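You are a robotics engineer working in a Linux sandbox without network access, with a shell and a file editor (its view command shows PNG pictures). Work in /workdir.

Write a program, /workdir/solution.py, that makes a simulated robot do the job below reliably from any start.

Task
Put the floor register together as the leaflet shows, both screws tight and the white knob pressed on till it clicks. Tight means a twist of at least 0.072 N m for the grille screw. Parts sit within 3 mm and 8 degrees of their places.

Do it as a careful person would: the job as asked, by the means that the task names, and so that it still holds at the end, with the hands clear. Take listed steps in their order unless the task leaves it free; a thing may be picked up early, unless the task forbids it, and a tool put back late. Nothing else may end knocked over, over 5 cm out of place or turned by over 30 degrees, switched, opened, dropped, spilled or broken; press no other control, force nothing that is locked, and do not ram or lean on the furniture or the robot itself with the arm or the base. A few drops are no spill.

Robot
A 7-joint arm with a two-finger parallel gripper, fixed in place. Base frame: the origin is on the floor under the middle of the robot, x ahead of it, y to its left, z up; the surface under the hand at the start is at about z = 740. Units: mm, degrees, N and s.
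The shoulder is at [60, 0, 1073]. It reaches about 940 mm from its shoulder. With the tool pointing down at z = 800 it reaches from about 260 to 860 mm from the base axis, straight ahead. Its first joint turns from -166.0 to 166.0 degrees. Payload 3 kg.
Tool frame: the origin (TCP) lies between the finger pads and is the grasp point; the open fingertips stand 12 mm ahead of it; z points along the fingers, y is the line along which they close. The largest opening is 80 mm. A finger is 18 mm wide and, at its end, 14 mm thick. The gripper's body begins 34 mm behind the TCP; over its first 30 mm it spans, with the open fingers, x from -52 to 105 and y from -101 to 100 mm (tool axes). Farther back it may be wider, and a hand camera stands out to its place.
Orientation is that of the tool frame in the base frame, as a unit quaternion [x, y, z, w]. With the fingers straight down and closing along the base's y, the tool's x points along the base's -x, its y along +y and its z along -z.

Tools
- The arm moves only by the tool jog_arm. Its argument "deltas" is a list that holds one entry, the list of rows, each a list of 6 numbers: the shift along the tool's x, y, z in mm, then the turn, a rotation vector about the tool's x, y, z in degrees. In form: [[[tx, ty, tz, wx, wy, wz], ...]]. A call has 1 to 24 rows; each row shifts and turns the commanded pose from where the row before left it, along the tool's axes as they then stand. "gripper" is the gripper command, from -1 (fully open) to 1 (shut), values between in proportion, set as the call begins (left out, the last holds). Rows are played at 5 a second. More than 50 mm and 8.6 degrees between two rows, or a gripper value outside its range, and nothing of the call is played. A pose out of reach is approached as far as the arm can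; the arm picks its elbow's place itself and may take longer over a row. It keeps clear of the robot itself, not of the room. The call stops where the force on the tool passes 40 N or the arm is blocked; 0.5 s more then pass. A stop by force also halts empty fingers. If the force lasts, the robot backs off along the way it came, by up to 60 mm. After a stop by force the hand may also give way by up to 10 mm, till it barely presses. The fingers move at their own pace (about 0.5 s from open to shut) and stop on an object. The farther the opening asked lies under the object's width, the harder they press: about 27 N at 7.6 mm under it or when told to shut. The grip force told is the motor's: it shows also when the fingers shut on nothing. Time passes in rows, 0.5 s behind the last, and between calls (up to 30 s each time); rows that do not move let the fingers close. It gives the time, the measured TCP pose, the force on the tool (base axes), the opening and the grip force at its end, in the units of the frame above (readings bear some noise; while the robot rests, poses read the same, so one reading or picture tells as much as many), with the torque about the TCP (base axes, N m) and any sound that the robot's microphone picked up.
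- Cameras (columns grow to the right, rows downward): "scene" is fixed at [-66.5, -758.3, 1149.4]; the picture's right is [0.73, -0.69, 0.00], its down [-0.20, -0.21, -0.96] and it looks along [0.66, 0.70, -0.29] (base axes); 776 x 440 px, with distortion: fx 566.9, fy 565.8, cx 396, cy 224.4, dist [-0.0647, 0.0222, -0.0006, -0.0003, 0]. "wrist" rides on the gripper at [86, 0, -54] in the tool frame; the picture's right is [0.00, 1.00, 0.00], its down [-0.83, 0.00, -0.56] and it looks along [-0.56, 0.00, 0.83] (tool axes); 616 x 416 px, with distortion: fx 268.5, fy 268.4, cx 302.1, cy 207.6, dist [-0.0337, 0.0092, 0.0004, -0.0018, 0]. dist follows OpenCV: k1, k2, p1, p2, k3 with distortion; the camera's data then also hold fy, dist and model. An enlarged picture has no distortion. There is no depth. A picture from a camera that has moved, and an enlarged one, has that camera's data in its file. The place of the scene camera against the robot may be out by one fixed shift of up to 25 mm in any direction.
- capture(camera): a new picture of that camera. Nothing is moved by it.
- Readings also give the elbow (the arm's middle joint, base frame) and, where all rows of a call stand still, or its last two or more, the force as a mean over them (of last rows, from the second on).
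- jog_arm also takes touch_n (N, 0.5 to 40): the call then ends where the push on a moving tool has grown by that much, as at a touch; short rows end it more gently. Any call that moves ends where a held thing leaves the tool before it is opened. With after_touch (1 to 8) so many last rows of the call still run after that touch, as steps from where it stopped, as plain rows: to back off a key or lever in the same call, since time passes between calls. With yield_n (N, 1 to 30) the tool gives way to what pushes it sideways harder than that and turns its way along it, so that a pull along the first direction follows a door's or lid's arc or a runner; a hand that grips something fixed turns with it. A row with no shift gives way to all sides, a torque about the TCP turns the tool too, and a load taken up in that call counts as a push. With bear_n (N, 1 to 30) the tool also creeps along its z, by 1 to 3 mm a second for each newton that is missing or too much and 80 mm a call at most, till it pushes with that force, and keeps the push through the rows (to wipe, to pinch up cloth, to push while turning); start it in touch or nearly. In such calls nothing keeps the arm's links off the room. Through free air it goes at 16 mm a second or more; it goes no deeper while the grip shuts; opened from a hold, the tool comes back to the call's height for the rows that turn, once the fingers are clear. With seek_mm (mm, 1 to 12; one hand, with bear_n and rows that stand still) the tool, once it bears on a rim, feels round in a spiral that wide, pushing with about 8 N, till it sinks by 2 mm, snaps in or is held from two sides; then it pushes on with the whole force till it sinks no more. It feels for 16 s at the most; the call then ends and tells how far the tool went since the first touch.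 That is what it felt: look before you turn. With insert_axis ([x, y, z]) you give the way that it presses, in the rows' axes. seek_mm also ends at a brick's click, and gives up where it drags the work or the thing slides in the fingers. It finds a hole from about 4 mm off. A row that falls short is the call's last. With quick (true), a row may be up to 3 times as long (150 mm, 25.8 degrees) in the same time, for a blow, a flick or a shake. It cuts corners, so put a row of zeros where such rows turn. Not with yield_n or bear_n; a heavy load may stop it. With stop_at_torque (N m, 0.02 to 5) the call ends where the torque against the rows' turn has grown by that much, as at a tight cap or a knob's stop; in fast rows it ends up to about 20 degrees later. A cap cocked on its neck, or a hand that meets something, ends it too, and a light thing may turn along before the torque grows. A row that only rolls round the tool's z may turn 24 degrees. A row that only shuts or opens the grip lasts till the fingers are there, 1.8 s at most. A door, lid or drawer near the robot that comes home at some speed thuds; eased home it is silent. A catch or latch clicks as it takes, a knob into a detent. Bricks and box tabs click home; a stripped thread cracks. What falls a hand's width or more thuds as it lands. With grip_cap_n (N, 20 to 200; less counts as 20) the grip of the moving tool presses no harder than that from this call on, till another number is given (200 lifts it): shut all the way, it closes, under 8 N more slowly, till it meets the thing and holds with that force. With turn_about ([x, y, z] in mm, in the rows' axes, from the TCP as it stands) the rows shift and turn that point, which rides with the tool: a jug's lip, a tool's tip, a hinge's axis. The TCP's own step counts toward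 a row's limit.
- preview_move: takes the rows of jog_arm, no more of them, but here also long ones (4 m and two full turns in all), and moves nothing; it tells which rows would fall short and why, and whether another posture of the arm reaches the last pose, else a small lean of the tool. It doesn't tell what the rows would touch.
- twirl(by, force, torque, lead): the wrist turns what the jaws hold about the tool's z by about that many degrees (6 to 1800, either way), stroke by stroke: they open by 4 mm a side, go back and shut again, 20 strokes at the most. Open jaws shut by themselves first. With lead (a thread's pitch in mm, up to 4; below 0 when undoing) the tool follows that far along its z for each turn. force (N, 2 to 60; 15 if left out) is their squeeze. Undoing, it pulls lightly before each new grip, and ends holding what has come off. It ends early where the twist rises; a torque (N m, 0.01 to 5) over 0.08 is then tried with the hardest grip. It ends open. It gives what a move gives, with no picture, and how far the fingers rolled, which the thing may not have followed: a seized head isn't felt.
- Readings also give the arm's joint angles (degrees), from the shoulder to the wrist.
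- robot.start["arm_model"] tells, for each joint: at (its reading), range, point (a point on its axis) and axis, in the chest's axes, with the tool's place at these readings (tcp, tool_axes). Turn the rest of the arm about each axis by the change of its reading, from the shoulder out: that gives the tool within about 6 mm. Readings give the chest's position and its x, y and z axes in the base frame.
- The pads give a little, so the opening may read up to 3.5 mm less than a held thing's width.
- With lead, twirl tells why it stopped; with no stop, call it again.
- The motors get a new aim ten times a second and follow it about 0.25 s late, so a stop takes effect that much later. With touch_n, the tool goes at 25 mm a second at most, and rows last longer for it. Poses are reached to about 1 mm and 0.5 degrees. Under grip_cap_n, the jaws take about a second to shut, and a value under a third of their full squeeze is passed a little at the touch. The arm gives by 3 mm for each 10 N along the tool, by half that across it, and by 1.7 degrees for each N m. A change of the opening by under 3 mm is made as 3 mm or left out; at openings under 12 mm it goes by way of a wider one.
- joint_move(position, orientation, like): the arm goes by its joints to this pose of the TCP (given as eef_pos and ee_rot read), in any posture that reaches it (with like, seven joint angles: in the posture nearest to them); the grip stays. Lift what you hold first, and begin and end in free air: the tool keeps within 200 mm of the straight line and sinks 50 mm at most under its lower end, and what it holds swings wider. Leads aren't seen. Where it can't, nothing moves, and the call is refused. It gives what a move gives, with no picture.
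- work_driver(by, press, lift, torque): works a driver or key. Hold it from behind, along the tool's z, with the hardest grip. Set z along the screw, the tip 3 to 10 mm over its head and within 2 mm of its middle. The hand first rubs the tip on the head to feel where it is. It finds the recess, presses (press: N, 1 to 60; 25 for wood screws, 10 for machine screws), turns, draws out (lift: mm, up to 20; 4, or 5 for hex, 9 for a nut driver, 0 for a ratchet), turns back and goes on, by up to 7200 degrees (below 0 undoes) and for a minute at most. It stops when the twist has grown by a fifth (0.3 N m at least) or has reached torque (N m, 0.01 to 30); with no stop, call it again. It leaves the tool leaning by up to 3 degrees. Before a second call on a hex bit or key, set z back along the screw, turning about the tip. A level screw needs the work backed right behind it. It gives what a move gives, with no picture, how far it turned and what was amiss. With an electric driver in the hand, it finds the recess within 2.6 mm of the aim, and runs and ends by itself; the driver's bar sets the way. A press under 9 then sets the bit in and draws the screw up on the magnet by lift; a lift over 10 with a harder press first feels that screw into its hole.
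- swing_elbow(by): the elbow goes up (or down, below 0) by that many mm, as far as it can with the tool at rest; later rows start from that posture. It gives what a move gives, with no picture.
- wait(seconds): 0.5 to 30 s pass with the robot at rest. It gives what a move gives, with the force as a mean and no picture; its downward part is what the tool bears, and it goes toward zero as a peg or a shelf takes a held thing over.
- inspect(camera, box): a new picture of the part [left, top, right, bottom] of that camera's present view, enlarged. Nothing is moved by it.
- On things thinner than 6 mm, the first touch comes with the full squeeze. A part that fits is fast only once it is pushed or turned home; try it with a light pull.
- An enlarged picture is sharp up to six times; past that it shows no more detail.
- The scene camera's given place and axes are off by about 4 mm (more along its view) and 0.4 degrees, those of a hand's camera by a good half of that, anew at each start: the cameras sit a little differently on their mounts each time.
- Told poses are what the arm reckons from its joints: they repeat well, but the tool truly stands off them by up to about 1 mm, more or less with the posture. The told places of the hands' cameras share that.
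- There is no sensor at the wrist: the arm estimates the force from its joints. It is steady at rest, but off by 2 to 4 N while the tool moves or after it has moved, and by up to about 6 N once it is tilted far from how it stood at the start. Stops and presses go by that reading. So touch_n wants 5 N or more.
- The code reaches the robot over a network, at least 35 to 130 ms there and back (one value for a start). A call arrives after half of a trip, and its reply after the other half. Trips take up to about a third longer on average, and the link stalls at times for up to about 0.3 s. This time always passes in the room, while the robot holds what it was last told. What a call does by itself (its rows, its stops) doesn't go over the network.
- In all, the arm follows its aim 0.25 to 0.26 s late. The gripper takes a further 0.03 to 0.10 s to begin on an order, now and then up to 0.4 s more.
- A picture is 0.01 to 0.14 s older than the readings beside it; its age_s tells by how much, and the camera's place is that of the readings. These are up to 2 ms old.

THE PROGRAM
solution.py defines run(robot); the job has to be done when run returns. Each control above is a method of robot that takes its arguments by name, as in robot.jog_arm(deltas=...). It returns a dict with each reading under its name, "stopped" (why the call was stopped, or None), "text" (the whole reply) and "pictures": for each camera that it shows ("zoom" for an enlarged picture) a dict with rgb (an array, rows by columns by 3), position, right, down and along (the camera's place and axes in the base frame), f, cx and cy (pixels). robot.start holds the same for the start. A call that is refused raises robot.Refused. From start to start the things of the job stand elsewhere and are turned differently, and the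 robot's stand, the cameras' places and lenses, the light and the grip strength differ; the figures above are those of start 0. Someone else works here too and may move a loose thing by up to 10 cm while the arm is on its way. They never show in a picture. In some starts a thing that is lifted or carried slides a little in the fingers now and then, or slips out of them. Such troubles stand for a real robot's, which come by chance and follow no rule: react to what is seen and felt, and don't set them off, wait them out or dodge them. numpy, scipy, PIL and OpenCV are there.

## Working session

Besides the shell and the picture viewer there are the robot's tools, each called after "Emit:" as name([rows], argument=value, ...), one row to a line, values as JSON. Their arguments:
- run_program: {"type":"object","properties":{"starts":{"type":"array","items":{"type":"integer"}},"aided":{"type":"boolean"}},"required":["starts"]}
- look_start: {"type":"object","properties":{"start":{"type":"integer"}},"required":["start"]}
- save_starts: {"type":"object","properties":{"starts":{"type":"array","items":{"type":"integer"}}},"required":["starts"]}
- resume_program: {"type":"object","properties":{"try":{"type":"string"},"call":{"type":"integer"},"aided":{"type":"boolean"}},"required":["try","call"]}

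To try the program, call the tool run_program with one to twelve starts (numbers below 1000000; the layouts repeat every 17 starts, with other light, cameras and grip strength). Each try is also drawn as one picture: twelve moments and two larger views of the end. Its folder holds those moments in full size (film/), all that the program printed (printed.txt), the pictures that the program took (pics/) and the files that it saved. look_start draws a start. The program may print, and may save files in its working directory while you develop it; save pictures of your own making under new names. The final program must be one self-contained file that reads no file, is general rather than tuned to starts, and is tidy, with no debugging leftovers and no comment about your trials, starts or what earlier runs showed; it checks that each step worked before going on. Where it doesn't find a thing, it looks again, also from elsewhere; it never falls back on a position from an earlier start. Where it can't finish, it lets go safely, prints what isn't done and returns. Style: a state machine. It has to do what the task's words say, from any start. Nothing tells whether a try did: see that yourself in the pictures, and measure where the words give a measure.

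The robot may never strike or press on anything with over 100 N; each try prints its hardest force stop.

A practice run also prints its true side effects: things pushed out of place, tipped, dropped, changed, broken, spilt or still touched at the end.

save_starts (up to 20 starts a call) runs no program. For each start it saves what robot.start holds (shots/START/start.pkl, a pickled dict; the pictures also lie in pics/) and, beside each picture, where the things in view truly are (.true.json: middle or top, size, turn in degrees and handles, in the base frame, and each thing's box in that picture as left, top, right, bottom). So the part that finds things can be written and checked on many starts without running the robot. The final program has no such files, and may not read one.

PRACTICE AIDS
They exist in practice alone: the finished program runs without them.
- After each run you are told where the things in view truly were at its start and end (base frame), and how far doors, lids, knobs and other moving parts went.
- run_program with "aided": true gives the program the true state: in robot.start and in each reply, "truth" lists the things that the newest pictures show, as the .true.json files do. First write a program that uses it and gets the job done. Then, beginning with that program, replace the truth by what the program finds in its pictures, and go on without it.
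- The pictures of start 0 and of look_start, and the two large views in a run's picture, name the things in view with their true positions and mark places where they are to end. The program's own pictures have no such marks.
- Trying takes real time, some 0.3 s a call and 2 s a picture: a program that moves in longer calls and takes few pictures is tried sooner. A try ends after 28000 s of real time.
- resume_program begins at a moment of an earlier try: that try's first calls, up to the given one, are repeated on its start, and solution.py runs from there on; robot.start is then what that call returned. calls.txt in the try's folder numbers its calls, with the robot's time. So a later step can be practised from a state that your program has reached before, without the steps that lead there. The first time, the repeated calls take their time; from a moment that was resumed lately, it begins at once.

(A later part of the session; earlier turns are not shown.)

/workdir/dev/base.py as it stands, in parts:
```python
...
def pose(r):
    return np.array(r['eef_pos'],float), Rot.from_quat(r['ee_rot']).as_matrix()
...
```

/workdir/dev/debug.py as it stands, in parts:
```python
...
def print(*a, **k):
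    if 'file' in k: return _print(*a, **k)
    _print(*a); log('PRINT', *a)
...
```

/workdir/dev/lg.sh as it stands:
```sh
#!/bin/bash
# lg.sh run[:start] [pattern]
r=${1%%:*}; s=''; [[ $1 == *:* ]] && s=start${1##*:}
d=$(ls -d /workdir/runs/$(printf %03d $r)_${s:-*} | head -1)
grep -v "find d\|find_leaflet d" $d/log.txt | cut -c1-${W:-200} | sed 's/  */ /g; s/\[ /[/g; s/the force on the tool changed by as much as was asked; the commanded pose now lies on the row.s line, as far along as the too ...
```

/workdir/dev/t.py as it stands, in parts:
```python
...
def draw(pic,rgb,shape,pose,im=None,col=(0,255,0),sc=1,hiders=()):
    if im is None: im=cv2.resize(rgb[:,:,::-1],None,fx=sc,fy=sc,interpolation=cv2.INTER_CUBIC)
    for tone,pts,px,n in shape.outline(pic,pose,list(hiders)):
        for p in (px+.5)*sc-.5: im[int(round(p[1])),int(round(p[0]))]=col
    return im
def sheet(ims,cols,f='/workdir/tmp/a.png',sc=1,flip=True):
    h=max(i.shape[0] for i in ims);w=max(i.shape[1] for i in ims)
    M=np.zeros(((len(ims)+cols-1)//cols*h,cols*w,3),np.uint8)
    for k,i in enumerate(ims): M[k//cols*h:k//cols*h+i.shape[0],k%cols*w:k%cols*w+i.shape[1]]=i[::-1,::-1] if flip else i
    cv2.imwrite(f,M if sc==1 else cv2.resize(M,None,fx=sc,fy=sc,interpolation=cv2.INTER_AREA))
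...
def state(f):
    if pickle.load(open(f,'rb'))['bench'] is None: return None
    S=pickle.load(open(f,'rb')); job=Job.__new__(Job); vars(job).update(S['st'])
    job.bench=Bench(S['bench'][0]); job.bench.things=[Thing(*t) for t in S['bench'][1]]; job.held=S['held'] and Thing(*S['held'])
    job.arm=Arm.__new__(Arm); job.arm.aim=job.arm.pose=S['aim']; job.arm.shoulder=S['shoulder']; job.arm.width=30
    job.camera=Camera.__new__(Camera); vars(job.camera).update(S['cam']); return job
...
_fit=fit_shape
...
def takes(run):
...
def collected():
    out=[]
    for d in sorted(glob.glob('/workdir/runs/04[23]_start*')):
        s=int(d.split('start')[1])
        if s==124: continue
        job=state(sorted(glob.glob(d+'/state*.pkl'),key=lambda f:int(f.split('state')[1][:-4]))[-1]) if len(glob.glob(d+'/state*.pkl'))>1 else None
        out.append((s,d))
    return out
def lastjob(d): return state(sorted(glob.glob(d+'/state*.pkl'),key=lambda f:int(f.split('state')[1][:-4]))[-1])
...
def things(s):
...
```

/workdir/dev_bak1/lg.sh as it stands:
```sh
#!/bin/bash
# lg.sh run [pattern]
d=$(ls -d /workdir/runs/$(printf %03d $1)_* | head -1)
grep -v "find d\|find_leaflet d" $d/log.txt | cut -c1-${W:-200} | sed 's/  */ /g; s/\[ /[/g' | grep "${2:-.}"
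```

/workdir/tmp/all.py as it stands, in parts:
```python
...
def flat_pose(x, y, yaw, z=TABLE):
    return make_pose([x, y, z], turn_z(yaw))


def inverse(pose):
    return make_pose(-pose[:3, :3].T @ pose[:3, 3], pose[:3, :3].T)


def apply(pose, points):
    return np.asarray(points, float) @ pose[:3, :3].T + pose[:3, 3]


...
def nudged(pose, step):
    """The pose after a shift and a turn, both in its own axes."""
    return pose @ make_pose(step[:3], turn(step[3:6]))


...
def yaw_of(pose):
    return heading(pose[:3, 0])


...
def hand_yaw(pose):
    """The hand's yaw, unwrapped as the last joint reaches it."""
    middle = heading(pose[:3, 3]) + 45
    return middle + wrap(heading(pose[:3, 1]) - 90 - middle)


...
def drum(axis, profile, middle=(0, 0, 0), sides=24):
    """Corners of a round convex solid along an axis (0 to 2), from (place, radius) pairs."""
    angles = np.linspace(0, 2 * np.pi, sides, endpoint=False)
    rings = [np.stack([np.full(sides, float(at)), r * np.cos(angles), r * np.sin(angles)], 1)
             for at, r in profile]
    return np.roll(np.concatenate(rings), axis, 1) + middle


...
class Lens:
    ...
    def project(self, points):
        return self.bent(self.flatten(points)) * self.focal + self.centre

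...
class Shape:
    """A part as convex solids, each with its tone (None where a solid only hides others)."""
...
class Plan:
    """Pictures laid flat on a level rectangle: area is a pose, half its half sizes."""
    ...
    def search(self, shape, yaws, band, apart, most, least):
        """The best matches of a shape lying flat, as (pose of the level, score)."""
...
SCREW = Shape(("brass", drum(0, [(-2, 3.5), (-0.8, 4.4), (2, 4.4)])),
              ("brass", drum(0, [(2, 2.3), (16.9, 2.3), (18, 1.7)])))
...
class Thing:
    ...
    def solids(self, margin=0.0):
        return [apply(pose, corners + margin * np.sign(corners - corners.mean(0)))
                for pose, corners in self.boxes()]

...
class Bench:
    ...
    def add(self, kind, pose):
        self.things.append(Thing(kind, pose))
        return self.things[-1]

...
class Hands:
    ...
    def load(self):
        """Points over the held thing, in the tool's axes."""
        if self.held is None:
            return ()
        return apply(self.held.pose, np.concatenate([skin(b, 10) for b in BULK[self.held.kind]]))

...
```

View /workdir/tmp/a.png

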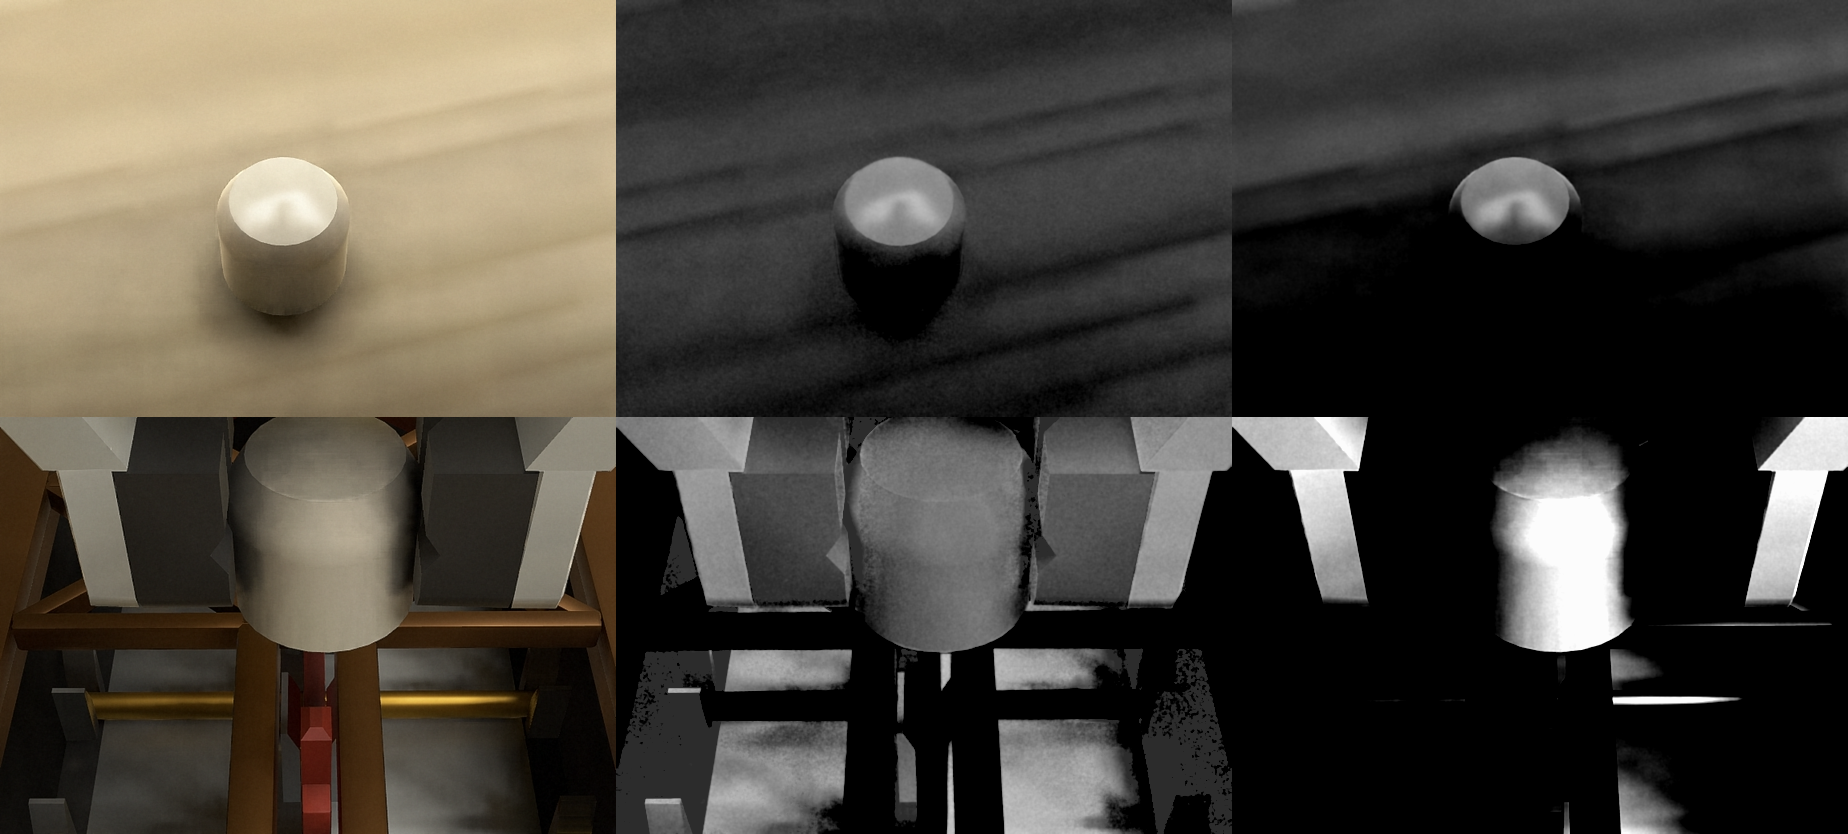

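```bash
cd /workdir && dev/lg.sh 41:102 | sed -n '/STEP take_knob/,$p' | head -30; python3 - <<'E'
exec(open('/workdir/dev/t.py').read())
T=takes('/workdir/runs/041_start102')
K=[p for p in T if p.step in('set_knob_on',)]
ims=[]
for p in K:
    f=max(int(os.path.basename(f)[5:-4]) for f in glob.glob('/workdir/runs/041_start102/state*.pkl') if int(os.path.basename(f)[5:-4])<p.call)
    job=state(f'/workdir/runs/041_start102/state{f}.pkl')
    g=p.hand@job.held.pose
    o=f'{p.call} {job.held.pose[:3,3]}'
    for r in (9.5,10):
        S=Shape(("pale",drum(2,[(0,r),(14,r)],sides=48)),sharp=lambda q:q[:,2]<0.2)
        ft=_fit(S,[p],g,(2,.5,2,0,1,0),3); o+=f' r{r} {ft.score:.2f} {ft.count} {(inverse(p.hand)@ft.pose)[:3,3]}'
    print(o); ims.append(draw(p,p.rgb,S,ft.pose))
sheet(ims[:3],3)
E
```

```text
[485 1180s] STEP take_knob
[489 1188s] fit#93 KNOB refit d [-1.48 0.52 0. 0. 0. 0. ] score 0.95 n 106 at [586.12 -337.14 740. ] -90.1
[491 1192s] feel [-0. -0. -62.] False h 16.4 aim [1.59 0.89 -2.58] F [0.0, -0.7, 2.3]
[493 1195s] settle 2 miss [-0.54 -0.41 -0.3 0.24 0.08 -0.02] aim [0.92 0.42 -2.78] j [-28. 42. -5. 108. 7. 30. -22.]
[494 1196s] grip 0 -> 19.0 36.3
[495 1198s] STEP set_knob_on
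[499 1205s] fit#94 ? check_hold[0.41, 0.42, 0.27, 0.41] d [0.63 0.22 0.55 -0. 0.17 -0. ] score 0.42 n 99 at [595.34 49.47 831.37] 89.7
[499 1205s] TROUBLE set_knob_on the knob does not sit in the fingers as it should
[499 1205s] PRINT set_knob_on: the knob does not sit in the fingers as it should
[501 1208s] STEP set_knob_on
[505 1212s] fit#95 ? check_hold[0.43, 0.42, 0.43, 0.43] d [0.48 0.22 -1.75 0. 0.23 0. ] score 0.43 n 99 at [592.66 51.58 830.24] 90.2
[505 1212s] TROUBLE set_knob_on the knob does not sit in the fingers as it should
[505 1212s] PRINT set_knob_on: the knob does not sit in the fingers as it should
[511 1226s] jog_arm {'touch_n': 6} -> stopped in row 10: touch [585.8
[511 1226s] feel [-0. -0. -20.] True h 15.5 aim [0. 0. 0.] F [-1.2, 0.7, 1.6]
[512 1228s] grip 31.0 -> 31.0 0.2
[514 1231s] STEP take_knob
[517 1236s] fit#96 KNOB refit d [0.67 -1.21 0. 0. 0. 0. ] score 0.94 n 106 at [584.6 -337.82 739.89] -90.3
[519 1240s] feel [-0. -0. -62.] False h 18.1 aim [-0.13 -0.5 -0.79] F [0.8, 0.8, 1.2]
[520 1241s] settle 1 miss [-0.11 -0.41 -0.49 -0.26 -0.2 0.22] aim [-0.11 -0.41 -0.49] j [-30. 42. -2. 108. 3. 30. -20.]
[521 1242s] grip 0 -> 19.0 35.7
[522 1244s] STEP set_knob_on
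[526 1251s] fit#97 ? check_hold[0.14, 0.35, 0.34, 0.16] d [0.55 0.27 0.94 -0. 0.2 -0. ] score 0.35 n 124 at [592.01 51.78 828.54] 90.1
[526 1251s] TROUBLE set_knob_on the knob does not sit in the fingers as it should
[526 1251s] PRINT set_knob_on: the knob does not sit in the fingers as it should
[528 1254s] STEP set_knob_on
[532 1258s] fit#98 ? check_hold[0.38, 0.4, 0.05, 0.38] d [0.63 0.18 0.97 -0. 0.21 -0. ] score 0.40 n 98 at [593.28 50.86 830.76] 90.2
[532 1258s] TROUBLE set_knob_on the knob does not sit in the fingers as it should
[532 1258s] PRINT set_knob_on: the knob does not sit in the fingers as it should
[538 1273s] jog_arm {'touch_n': 6} -> stopped in row 11: touch [584.5
499 [-0.52 -0.   15.6 ] r9.5 0.89 72 [ 0.55  0.14 15.47] r10 0.88 72 [-1.22  0.15 16.56]
505 [-0.52 -0.   15.6 ] r9.5 0.86 71 [ 0.51  0.14 15.33] r10 0.87 70 [-1.34  0.17 16.48]
526 [-0.16 -0.   15.51] r9.5 0.93 69 [ 0.7   0.26 15.14] r10 0.91 68 [-1.37  0.29 16.49]
532 [-0.16 -0.   15.51] r9.5 0.89 71 [ 0.43  0.14 15.33] r10 0.93 70 [-1.49  0.14 16.53]
554 [-0.6   0.   15.22] r9.5 0.89 70 [ 0.22  0.1  15.16] r10 0.94 67 [-1.62  0.1  16.28]
560 [-0.6   0.   15.22] r9.5 0.86 71 [ 0.28  0.06 15.12] r10 0.90 67 [-1.37  0.08 16.06]
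582 [ 0.16  0.   16.42] r9.5 0.97 72 [ 1.48  0.18 15.37] r10 0.94 71 [-0.79  0.21 16.94]
```

View /workdir/tmp/a.png

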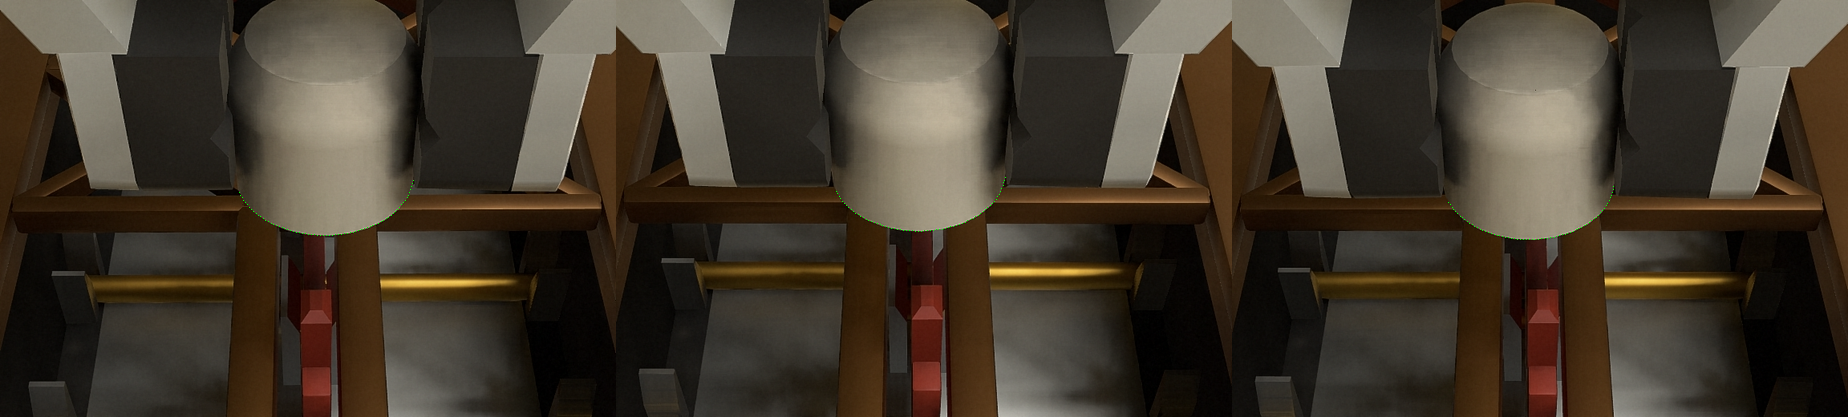

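```bash
cd /workdir && cat > tmp/s.py <<'E'
exec(open('/workdir/dev/t.py').read())
NAMES={'grille':'floor grille','tie bar':'tie bar','driver':'cross screwdriver','louver':'louver','knob':'slide knob','block':'screw block'}
MID={'driver':77}
for s,d in collected():
  T=takes(d)
  for again in (False,True):
    job=lastjob(d); S=[p for p in T if p.who=='snap' and isinstance(p.step,tuple) and p.step[1]==again]
    if not S or not os.path.exists(f'/workdir/tmp/leaf{s}_{again}.pkl'): continue
    bench=job.bench
    bench.add('leaflet',pickle.load(open(f'/workdir/tmp/leaf{s}_{again}.pkl','rb')))
    for k in ('grille','tie bar','driver','louver'):
        for t in [t for t in things(s) if t['name']==NAMES[k]]: bench.add(k,nudged(flat_pose(*t['centre'][:2],t['yaw']),[-MID.get(k,0),0,{'tie bar':5,'driver':16}.get(k,0),0,0,0]))
    tr=[np.array(t['centre']) for t in things(s) if t['name']=='grille screw']
    hiders = [solid for thing in bench.things for solid in thing.solids(3)[:2] if thing.kind in ("frame", "leaflet", "driver", "louver", "screw", "head")]
    best=[0]*len(tr); false=[]
    for step in sorted({p.step for p in S}):
        tiles=[p for p in S if p.step==step]; x=step[2]
        plan = Plan(tiles, nudged(bench.pose, [x, -20, 6, 0, 0, 0]), (215, 250), 1, hiders)
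        for pose,m in plan.search(SCREW, range(0, 360, 30), 5, (25, 25), 5, 0.15):
            c=apply(pose,[6.5,0,0]); e=[np.linalg.norm(c[:2]-t[:2]) for t in tr]
            if min(e)<15: best[np.argmin(e)]=max(m,best[np.argmin(e)])
            else: false.append((round(m,2),*apply(inverse(bench.pose),c)[:2].round().astype(int).tolist()))
    print(s,int(again),[(round(b,2),*apply(inverse(bench.pose),t).round().astype(int).tolist()) for b,t in zip(best,tr)],'FALSE',sorted(false)[::-1][:3])
E
time python3 tmp/s.py
```

```text
119 0 [(0.62, 125, 102, 4), (0.74, 172, -110, 14)] FALSE [(0.76, -582, -34), (0.67, -581, 10), (0.63, -581, 36)]
119 1 [(0.6, 125, 102, 4), (0.71, 172, -110, 14)] FALSE [(0.4, -632, -12), (0.37, -632, 170), (0.36, -632, 23)]
120 0 [(0.7, 72, -81, 3), (0.51, 444, 73, 3)] FALSE [(0.71, -581, -32), (0.55, -581, 8), (0.54, -581, 35)]
120 1 [(0.69, 72, -81, 3), (0.58, 444, 73, 3)] FALSE [(0.42, -580, -18), (0.42, -632, -12), (0.39, -632, 82)]
121 0 [(0, 437, 138, 3), (0, 339, 103, 3)] FALSE [(0.67, -581, 28), (0.67, -581, -40), (0.65, -581, -5)]
121 1 [(0.79, 437, 138, 3), (0.67, 339, 103, 3)] FALSE [(0.42, -579, -18), (0.41, -626, 32), (0.4, -632, -17)]
122 0 [(0.55, -8, -220, 10), (0.49, 149, 115, 3)] FALSE [(0.73, -582, 34), (0.72, -582, -24), (0.69, -582, 8)]
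122 1 [(0.55, -8, -220, 10), (0.5, 149, 115, 3)] FALSE [(0.41, -581, 35), (0.39, -632, -12), (0.38, -581, -13)]
123 0 [(0.6, 211, -13, 3), (0.41, 21, 98, 3)] FALSE [(0.56, -581, 36), (0.54, -581, -12), (0.48, -581, 10)]
123 1 [(0.41, 211, -13, 3), (0.47, 21, 98, 3)] FALSE [(0.34, -580, 38), (0.34, -632, 166), (0.34, -632, 82)]
125 0 [(0.63, 251, -131, 3), (0, 357, 148, 3)] FALSE [(0.65, -581, -27), (0.55, -581, 6), (0.52, -581, 34)]
125 1 [(0.67, 251, -131, 3), (0.56, 357, 148, 3)] FALSE [(0.39, -632, -14), (0.37, -632, 84), (0.36, -581, -8)]
126 0 [(0.6, 427, -70, 3), (0.58, 8, 93, 3)] FALSE [(0.69, -581, 30), (0.68, -581, -62), (0.63, -581, -46)]
126 1 [(0.71, 427, -70, 3), (0.58, 8, 93, 3)] FALSE [(0.35, -632, 76), (0.34, -632, 42), (0.34, -632, -22)]
127 0 [(0.47, 66, 122, 3), (0.55, 218, -151, 3)] FALSE [(0.74, -582, -34), (0.67, -582, -20), (0.63, -582, 8)]
127 1 [(0.46, 66, 122, 3), (0.53, 218, -151, 3)] FALSE [(0.41, -581, -16), (0.37, -632, 24), (0.37, -632, -9)]
128 0 [(0.54, 88, -146, 11), (0.63, 207, -204, 3)] FALSE [(0.68, -581, -28), (0.59, -581, 36), (0.56, -581, -42)]
128 1 [(0.55, 88, -146, 11), (0.61, 207, -204, 3)] FALSE [(0.39, -632, 168), (0.37, -632, -14), (0.36, -632, 86)]
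129 0 [(0, 344, 98, 3), (0.43, 454, 113, 3)] FALSE [(0.71, -582, -26), (0.66, -581, 10), (0.61, -582, -39)]
129 1 [(0.62, 344, 98, 3), (0.66, 454, 113, 3)] FALSE [(0.41, -580, -16), (0.38, -632, 170), (0.38, -632, -12)]
130 0 [(0.69, 71, -221, 14), (0.5, 107, -194, 9)] FALSE [(0.6, -581, -14), (0.51, -581, 36), (0.48, -581, 100)]
130 1 [(0.68, 71, -221, 14), (0.61, 107, -194, 9)] FALSE [(0.37, -632, 85), (0.34, -632, 168), (0.33, -632, 21)]
131 0 [(0.46, 84, 123, 3), (0.58, 376, -83, 3)] FALSE [(0.7, -582, -26), (0.65, -581, -8), (0.6, -582, 34)]
131 1 [(0.53, 84, 123, 3), (0.62, 376, -83, 3)] FALSE [(0.38, -632, -20), (0.37, -632, 168), (0.37, -632, 84)]
132 0 [(0.53, 428, -153, 3), (0.45, 97, 88, 3)] FALSE [(0.71, -582, -32), (0.64, -582, -4), (0.58, -582, 35)]
132 1 [(0.54, 428, -153, 3), (0.45, 97, 88, 3)] FALSE [(0.38, -580, -16), (0.36, -632, 168), (0.36, -632, 82)]
133 0 [(0.58, 138, -212, 13), (0.51, 263, 54, 3)] FALSE [(0.69, -582, -12), (0.65, -582, 0), (0.56, -582, 36)]
133 1 [(0.72, 138, -212, 13), (0.58, 263, 54, 3)] FALSE [(0.38, -632, 169), (0.37, -632, 85), (0.35, -632, 23)]
134 0 [(0.47, 423, -58, 3), (0.49, 137, 101, 3)] FALSE [(0.7, -581, -26), (0.67, -581, 36), (0.64, -581, -38)]
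134 1 [(0.55, 423, -58, 3), (0.46, 137, 101, 3)] FALSE [(0.39, -581, -15), (0.39, -632, -14), (0.37, -632, 168)]
135 0 [(0.64, 182, -108, 3), (0.71, 74, -201, 14)] FALSE [(0.69, -581, -110), (0.67, -581, 20), (0.64, -581, -17)]
141 0 [(0.44, 368, -31, 3), (0.77, 74, -144, 15)] FALSE [(0.71, -581, -116), (0.71, -582, 22), (0.68, -581, -6)]
141 1 [(0.47, 368, -31, 3), (0.79, 74, -144, 15)] FALSE [(0.62, 280, -196), (0.6, 354, -202), (0.56, 280, -216)]
real	0m28.244s
user	0m28.183s
sys	0m0.365s
```

```bash
cd /workdir && cat > tmp/s2.py <<'E'
exec(open('/workdir/dev/t.py').read())
ims=[]
for s,d in collected():
  if s not in (121,129): continue
  T=takes(d); job=lastjob(d)
  S=[p for p in T if p.who=='snap' and isinstance(p.step,tuple) and p.step[1]==False and p.step[2]>300]
  for p in S:
    im=p.rgb[:,:,::-1].copy()
    print(s,p.step,apply(inverse(job.bench.pose),p.eye),p.pose[:3,2],hand_yaw(p.hand)-yaw_of(job.bench.pose))
    for t in things(s):
        if t['name']=='grille screw':
            q=p.project(np.array(t['centre'])); cv2.circle(im,(int(q[0]),int(q[1])),14,(255,0,255),1)
    ims.append(im)
sheet(ims,2)
E
python3 tmp/s2.py
```

```text
121 ('tile', False, 370, -30) [370.85 -68.27 438.92] [ 0.09  0.   -1.  ] 89.93054254507044
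121 ('tile', False, 370, -30) [370.85 -68.27 438.92] [ 0.09  0.   -1.  ] 89.93054254507044
129 ('tile', False, 370, -30) [370.43 -69.16 438.51] [ 0.09  0.   -1.  ] 90.12587442711484
129 ('tile', False, 370, -30) [370.43 -69.16 438.51] [ 0.09  0.   -1.  ] 90.12587442711484
```

View /workdir/tmp/a.png

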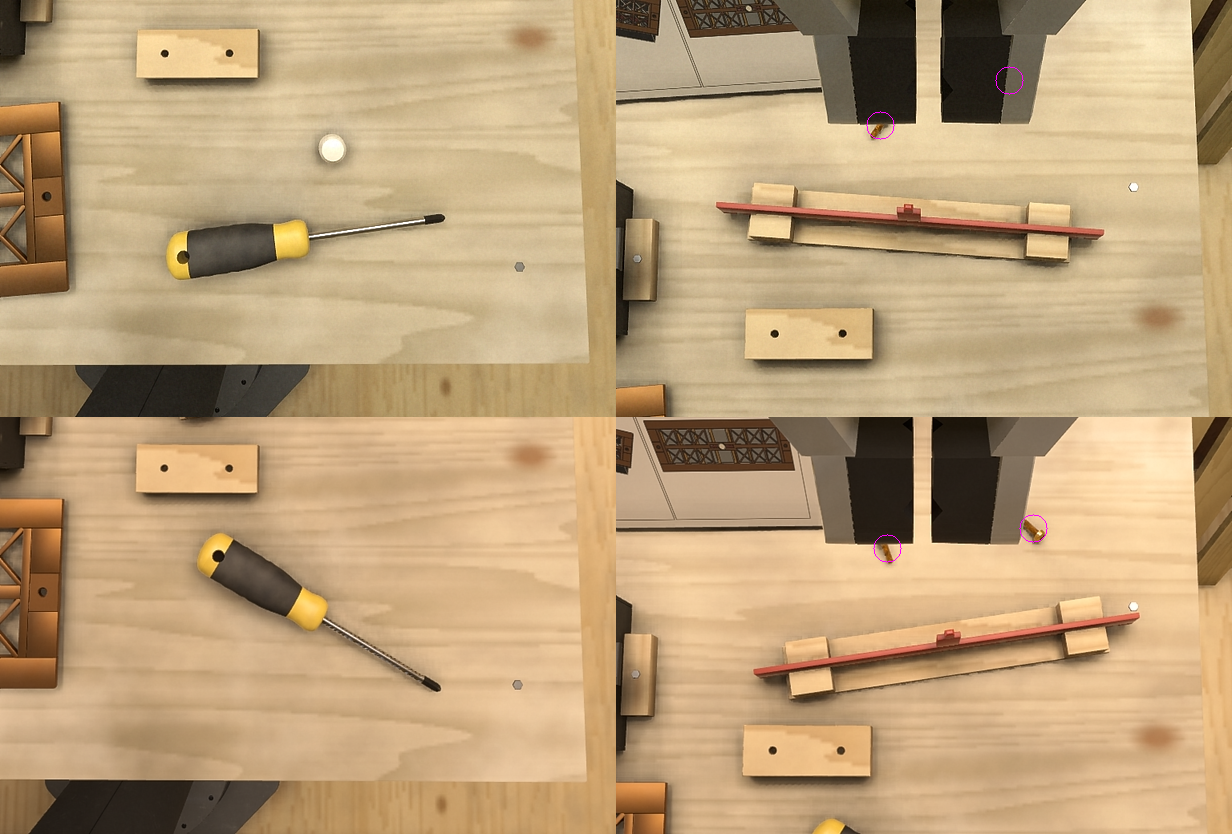

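```bash
cd /workdir && W=420 dev/lg.sh 41:102 | sed -n '/STEP insert_screw/,/STEP take_knob/p' | grep -v "settle\|grip \|held" | cut -c1-420
```

```text
[287 494s] STEP insert_screw
[293 506s] fit#72 HOLE find_hole[0.99, 0.42, 0.99] d [1.17 2.5 0. 0. 0. 0. ] score 0.99 n 81 at [593.84 -110.34 801. ] 0.0
[297 510s] fit#73 ? check_hold[0.92, 0.85, 0.51, 0.92] d [-0.53 -0.5 0.1 0. 1.37 -0.25] score 0.92 n 119 at [592.53 -112.49 810.7 ] -86.6
[297 510s] fit#74 HOLE find_hole[0.97, 0.97, 0.97] d [1.16 2.35 0. 0. 0. 0. ] score 0.97 n 62 at [593.82 -110.48 801. ] 0.0
[301 518s] jog_arm {'touch_n': 5} -> stopped in row 16: touch [593.8 -109.1 817.4] F [0.7 0.9 -0.3] w 7.8 
[301 518s] feel [-0. -0. -17.] True h 77.4 aim [0. 0. 0.] F [0.7, 0.9, -0.3]
[301 518s] depth 11.560127696090149 [0.35 -0.45 -11.56]
[304 522s] STEP run_in_screw
[309 534s] jog_arm {'touch_n': 6} -> stopped in row 11: touch [593.7 -111. 812.6] F [1.2 1.1 2.1] w 23.8 
[309 534s] feel [-0. -0. -16.] True h 72.6 aim [0. 0. 0.] F [1.2, 1.1, 2.1]
[311 594s] twirl {'by': 1800, 'force': 15} -> None [594.4 -111.9 813.7] F [0.6 0. -0.5] w 16.0 ... mean force: [0.17, 0.05, -0.91] | torque: [-0.08, 0.1, 0.0] | finger_force: 0.0 | joint angles: [22.7, 30.2, -32.5, 126.0, 30.9, 31.9, 113.6] | fingers rolled: 1080.0 | strokes: 7
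[312 661s] twirl {'by': 1170.0, 'force': 15} -> None [594.5 -111.6 812.8] F [-1.8 1.2 -0.3] w 14.6 ... mean force: [-1.56, 1.04, -0.27] | torque: [-0.18, -0.32, 0.03] | finger_force: 0.1 | joint angles: [20.9, 29.8, -30.7, 126.0, 28.9, 31.5, 116.6] | fingers rolled: 1080.0 | strokes: 7
[317 670s] fit#75 HEAD measure_head[0.91, 0.91, 0.19] d [0.39 -1.18 -0.67 0. 0. 0. ] score 0.91 n 108 at [593.15 -111.67 802.61] 0.0
[317 670s] STEP take_screw
[323 680s] fit#76 SCREW locate_screw[1.0, 1.0, 1.0, 1.0] d [-0.1 0.44 0.04 -0. 0.54 -4.62] score 1.00 n 329 at [594.52 -224.84 742.91] 115.3
[323 680s] locate [270.51 -2.03 1.77] -> (array([275.32, 1.39, 2.91]), array([-0.42, 0.89, -0.17]))
[326 687s] fit#77 SCREW refit d [0.06 0.03 0. 0. -0. -0.68] score 0.90 n 207 at [594.46 -224.8 744.39] 114.6
[329 691s] feel [-0. -0. -21.] False h 28.0 aim [0.17 -0.72 0.79] F [-0.7, 1.0, 2.2]
[333 698s] jog_arm {'touch_n': 6} -> stopped in row 11: touch [595.9 -227.2 754.4] F [-1.4 0.8 2.5] w 17.7 
[333 698s] feel [-0. -0. -16.5] True h 14.4 aim [0. 0. 0.] F [-1.4, 0.8, 2.5]
[335 701s] STEP insert_screw
[342 717s] fit#78 HOLE find_hole[0.94, 0.94, 0.94] d [-0.1 -0.38 0. 0. 0. 0. ] score 0.94 n 79 at [593.09 212.78 801. ] 0.0
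[346 722s] fit#79 ? check_hold[0.99, 0.96, 0.64, 0.99] d [0.3 0.05 0.12 -0. 3.66 0.72] score 0.99 n 115 at [591.1 212.82 811.41] 74.2
[346 722s] fit#80 HOLE find_hole[0.9, 0.9, 0.9] d [-0.2 -0.46 0. 0. 0. 0. ] score 0.90 n 62 at [592.99 212.7 801. ] 0.0
[352 732s] jog_arm {'touch_n': 5} -> stopped in row 16: touch [593.4 211.4 817.4] F [0. 0.2 2.4] w 7.8 
[352 732s] feel [-0. -0. -17.] True h 77.4 aim [0. 0. 0.] F [0.0, 0.2, 2.4]
[352 732s] depth 11.865482128943881 [0.25 0.63 -11.87]
[355 736s] STEP run_in_screw
[358 743s] feel [-0. -0. -16.] False h 72.7 aim [0.22 0.46 1.2 ] F [-2.4, -0.1, 3.9]
[360 761s] twirl {'by': 1800, 'force': 15} -> the force on the tool passed its limit at 40 N (the readings are from after the stop); the commanded pose is now the measured one [593.5 213.5 812.6] F [-0.2 -0.1 -1.3] w 8.0 ... torque: [-0.12, -0.06, 0.18] | finger_force: 26.7 | joint angles: [40.5, 30.1, -18.0, 120.9, 17.6, 31.5, 87.8] | stops so far: 1, the hardest at 40 N | stopped: the force on the tool passed
[365 770s] fit#81 HEAD measure_head[0.91, 0.93, 0.93] d [-1.45 0.15 -0.24 0. 0. 0. ] score 0.93 n 110 at [592.75 212.85 806.95] 0.0
[365 770s] STEP take_driver
[368 776s] fit#82 DRIVER_CAPS refit d [-0.94 0.27 0. -0. -0. 0.6 ] score 0.85 n 100 at [392.66 -214.96 756.3 ] -83.5
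[372 787s] feel [-0. -0. -57.] False h 18.8 aim [0.45 1.33 -0.11] F [0.1, -1.3, 0.1]
[377 794s] STEP align_driver
[380 806s] jog_arm {'touch_n': 5} -> stopped in row 18: touch [396. -256. 904.6] F [-2.6 -0.7 1.5] w 32.9 
[380 806s] feel [-0. -0. -40.] True h 164.6 aim [0. 0. 0.] F [-2.6, -0.7, 1.5]
[384 819s] jog_arm {'touch_n': 5} -> stopped in row 20: touch [441.1 -225.8 914.7] F [0.7 -0.2 -0.4] w 31.5 
[384 819s] feel [-0. -0. -40.] True h 174.7 aim [0. 0. 0.] F [0.7, -0.2, -0.4]
[387 822s] fit#83 BIT measure_bit[0.3, 0.33, 0.3, 0.33, 0.33, 0.41] d [0. 0.37 -5.53 0. 0. 0. ] score 0.97 n 31 at [434.83 -228.67 784.78] 61.4
[387 822s] bit [7.03 0.37 174.71] [7.03 0.37 174.71] 2.3052929640957833
[387 822s] STEP tighten_screw
[390 826s] fit#84 HEAD tighten_screw d [0. -1.43 0.38 0. 0. 0. ] score 1.00 n 60 at [593.53 -113.1 802.61] 0.0
[393 832s] jog_arm {'touch_n': 5} -> stopped in row 11: touch [598. -107.4 977. ] F [0.4 1.3 0.4] w 31.5 
[393 832s] feel [-0. -0. -16.] True h 237.0 aim [0. 0. 0.] F [0.4, 1.3, 0.4]
[393 832s] touch over top [0.08 -0.03 -2.31]
[397 854s] work_driver {'by': 1440, 'press': 10, 'lift': 4, 'torque': 0.15} -> the twist has grown [594.5 -113.8 976.6] F [-0.4 0.5 0.1] w 31.5 ... torque: [-0.11, 0.04, 0.11] | finger_force: 35.6 | joint angles: [21.1, 7.1, -33.9, 126.3, 7.9, 46.8, -53.0] | stops so far: 1, the hardest at 40 N | turned: 5.0 | stopped: the twist has grown
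[397 854s] tip height [1.03 -0.14 0.75]
[399 858s] STEP align_driver
[401 866s] jog_arm {'touch_n': 5} -> stopped in row 19: touch [499.3 -221.3 914.6] F [-1.1 1. 0.7] w 31.5 
[401 866s] feel [-0. -0. -40.] True h 174.6 aim [0. 0. 0.] F [-1.1, 1.0, 0.7]
[404 868s] fit#85 BIT measure_bit[0.27, 0.3, 0.33, 0.33, 0.31, 0.28] d [0. 0.3 -4.37 0. 0. 0. ] score 0.97 n 31 at [492.44 -225.08 784.79] 62.7
[404 868s] bit [7.37 0.3 174.6 ] [7.37 0.3 174.6 ] 2.417032976480693
[404 868s] STEP tighten_screw
[407 875s] fit#86 HEAD tighten_screw d [0. -0.88 0.44 0. 0. 0. ] score 0.93 n 60 at [593.19 211.97 806.95] 0.0
[410 881s] jog_arm {'touch_n': 5} -> stopped in row 11: touch [593.7 219.6 981.3] F [0.2 -0.2 0.2] w 31.5 
[410 881s] feel [-0. -0. -16.] True h 241.3 aim [0. 0. 0.] F [0.2, -0.2, 0.2]
[410 881s] touch over top [0.23 0.26 -2.24]
[414 917s] work_driver {'by': 1440, 'press': 10, 'lift': 4, 'torque': 0.15} -> the bit has found no recess [597.1 224.5 979.5] F [0.2 1.2 -3.4] w 31.5 ... torque: [-0.17, -0.15, 0.15] | finger_force: 35.8 | joint angles: [40.8, 13.0, -18.1, 116.1, 1.3, 53.1, 90.4] | stops so far: 1, the hardest at 40 N | turned: 141.0 | stopped: the bit has found no recess
[414 917s] tip height [0.41 8.03 3.81]
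[416 921s] STEP align_driver
[419 932s] jog_arm {'touch_n': 5} -> stopped in row 20: touch [590.1 331.2 914.1] F [-0.3 -0.3 0.8] w 31.5 
[419 932s] feel [-0. -0. -40.] True h 174.1 aim [0. 0. 0.] F [-0.3, -0.3, 0.8]
[422 935s] fit#87 BIT measure_bit[0.29, 0.29, 0.29, 0.27, 0.27, 0.27] d [-0. 0.94 -2.07 0. 0. 0. ] score 0.97 n 31 at [592.23 325.86 784.8 ] 149.3
[422 935s] bit [6.57 0.94 174.09] [6.57 0.94 174.09] 2.162821201616704
[422 935s] STEP tighten_screw
[425 939s] fit#88 HEAD tighten_screw d [0. -1.08 0.66 0. 0. 0. ] score 0.98 n 60 at [593.41 211.77 806.63] 0.0
[431 948s] jog_arm {'touch_n': 5} -> stopped in row 11: touch [595.2 218.2 981.2] F [0.1 0.1 0.5] w 31.5 
[431 948s] feel [-0. -0. -16.] True h 241.2 aim [0. 0. 0.] F [0.1, 0.1, 0.5]
[431 948s] touch over top [0.11 0.11 -1.53]
[437 1002s] work_driver {'by': 1440, 'press': 10, 'lift': 4, 'torque': 0.15} -> None [591. 212. 983.8] F [-1.3 1.2 -2.9] w 31.5 ... torque: [-0.2, -0.3, 0.06] | finger_force: 36.2 | joint angles: [27.6, 9.6, -5.6, 120.0, -1.1, 50.1, 74.5] | stops so far: 1, the hardest at 40 N | turned: 639.0
[437 1002s] tip height [-2.36 -0.05 8.59]
[439 1006s] STEP align_driver
[441 1016s] jog_arm {'touch_n': 5} -> stopped in row 20: touch [644.9 332.5 914. ] F [0.2 -1.1 1.6] w 31.5 
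[441 1016s] feel [-0. -0. -40.] True h 174.0 aim [0. 0. 0.] F [0.2, -1.1, 1.6]
[444 1019s] fit#89 BIT measure_bit[0.29, 0.29, 0.29, 0.27, 0.27, 0.27] d [0. 1.4 -2.01 0. 0. 0. ] score 0.97 n 31 at [643.04 324.39 784.5 ] -91.5
[444 1019s] bit [6.51 1.4 174.04] [6.51 1.4 174.04] 2.1406169541570783
[444 1019s] STEP tighten_screw
[447 1023s] fit#90 HEAD tighten_screw d [0. -0.87 0.58 0. 0. 0. ] score 0.98 n 60 at [593.33 211.98 805.21] 0.0
[453 1032s] jog_arm {'touch_n': 5} -> stopped in row 11: touch [594.3 218.9 979.8] F [-0.7 1.3 1.8] w 31.5 
[453 1032s] feel [-0. -0. -16.] True h 239.8 aim [0. 0. 0.] F [-0.7, 1.3, 1.8]
[453 1032s] touch over top [-0.22 0.18 -1.45]
[457 1086s] work_driver {'by': 1440, 'press': 10, 'lift': 4, 'torque': 0.15} -> None [590.9 213.1 982.1] F [-0.2 0.7 -2.5] w 31.5 ... torque: [-0.11, -0.08, 0.24] | finger_force: 35.8 | joint angles: [23.4, 9.8, -1.0, 119.8, -2.7, 50.2, 79.0] | stops so far: 1, the hardest at 40 N | turned: 738.0
[457 1086s] tip height [-1.7 0.1 6.93]
[459 1090s] STEP align_driver
[461 1099s] jog_arm {'touch_n': 5} -> stopped in row 21: touch [545.4 332. 914.2] F [-1.3 -0.8 0.5] w 31.5 
[461 1099s] feel [-0. -0. -40.] True h 174.2 aim [0. 0. 0.] F [-1.3, -0.8, 0.5]
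[464 1102s] fit#91 BIT measure_bit[0.29, 0.29, 0.29, 0.27, 0.27, 0.27] d [0. 1.5 3.64 0. 0. 0. ] score 1.00 n 31 at [542.32 325.5 784.99] 153.9
[464 1102s] bit [6.86 1.5 174.2 ] [6.86 1.5 174.2 ] 2.2552616823395866
[464 1102s] STEP tighten_screw
[467 1106s] fit#92 HEAD tighten_screw d [0. -0.83 0.6 0. 0. 0. ] score 1.00 n 60 at [593.35 212.02 803.57] 0.0
[469 1111s] jog_arm {'touch_n': 5} -> stopped in row 11: touch [595.1 219.3 977.7] F [0.1 0.7 0.1] w 31.5 
[469 1111s] feel [-0. -0. -16.] True h 237.7 aim [0. 0. 0.] F [0.1, 0.7, 0.1]
[469 1111s] touch over top [0.26 -0.07 -2.06]
[475 1152s] work_driver {'by': 1440, 'press': 10, 'lift': 4, 'torque': 0.15} -> the twist has grown [592.4 214.6 975.9] F [-1.4 -1. 0. ] w 31.5 ... torque: [0.02, -0.23, 0.16] | finger_force: 35.9 | joint angles: [19.3, 10.0, 3.2, 121.0, -3.3, 47.4, 24.5] | stops so far: 1, the hardest at 40 N | turned: 383.0 | stopped: the twist has grown
[475 1152s] tip height [-1.03 -0.55 0.57]
[477 1156s] STEP return_driver
[480 1167s] jog_arm {'touch_n': 5} -> stopped in row 17: touch [399.1 -274.8 870.4] F [0. 0.4 -1.7] w 31.5 
[480 1167s] feel [-0. -0. -40.] True h 130.4 aim [0. 0. 0.] F [0.0, 0.4, -1.7]
[482 1176s] jog_arm {'touch_n': 12} -> stopped in row 14: touch [391.7 -220.2 754.8] F [0.6 0.8 0.6] w 31.7 
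[482 1176s] feel [-0. -0. -20.] True h 14.8 aim [0. 0. 0.] F [0.6, 0.8, 0.6]
[485 1180s] STEP take_knob
```

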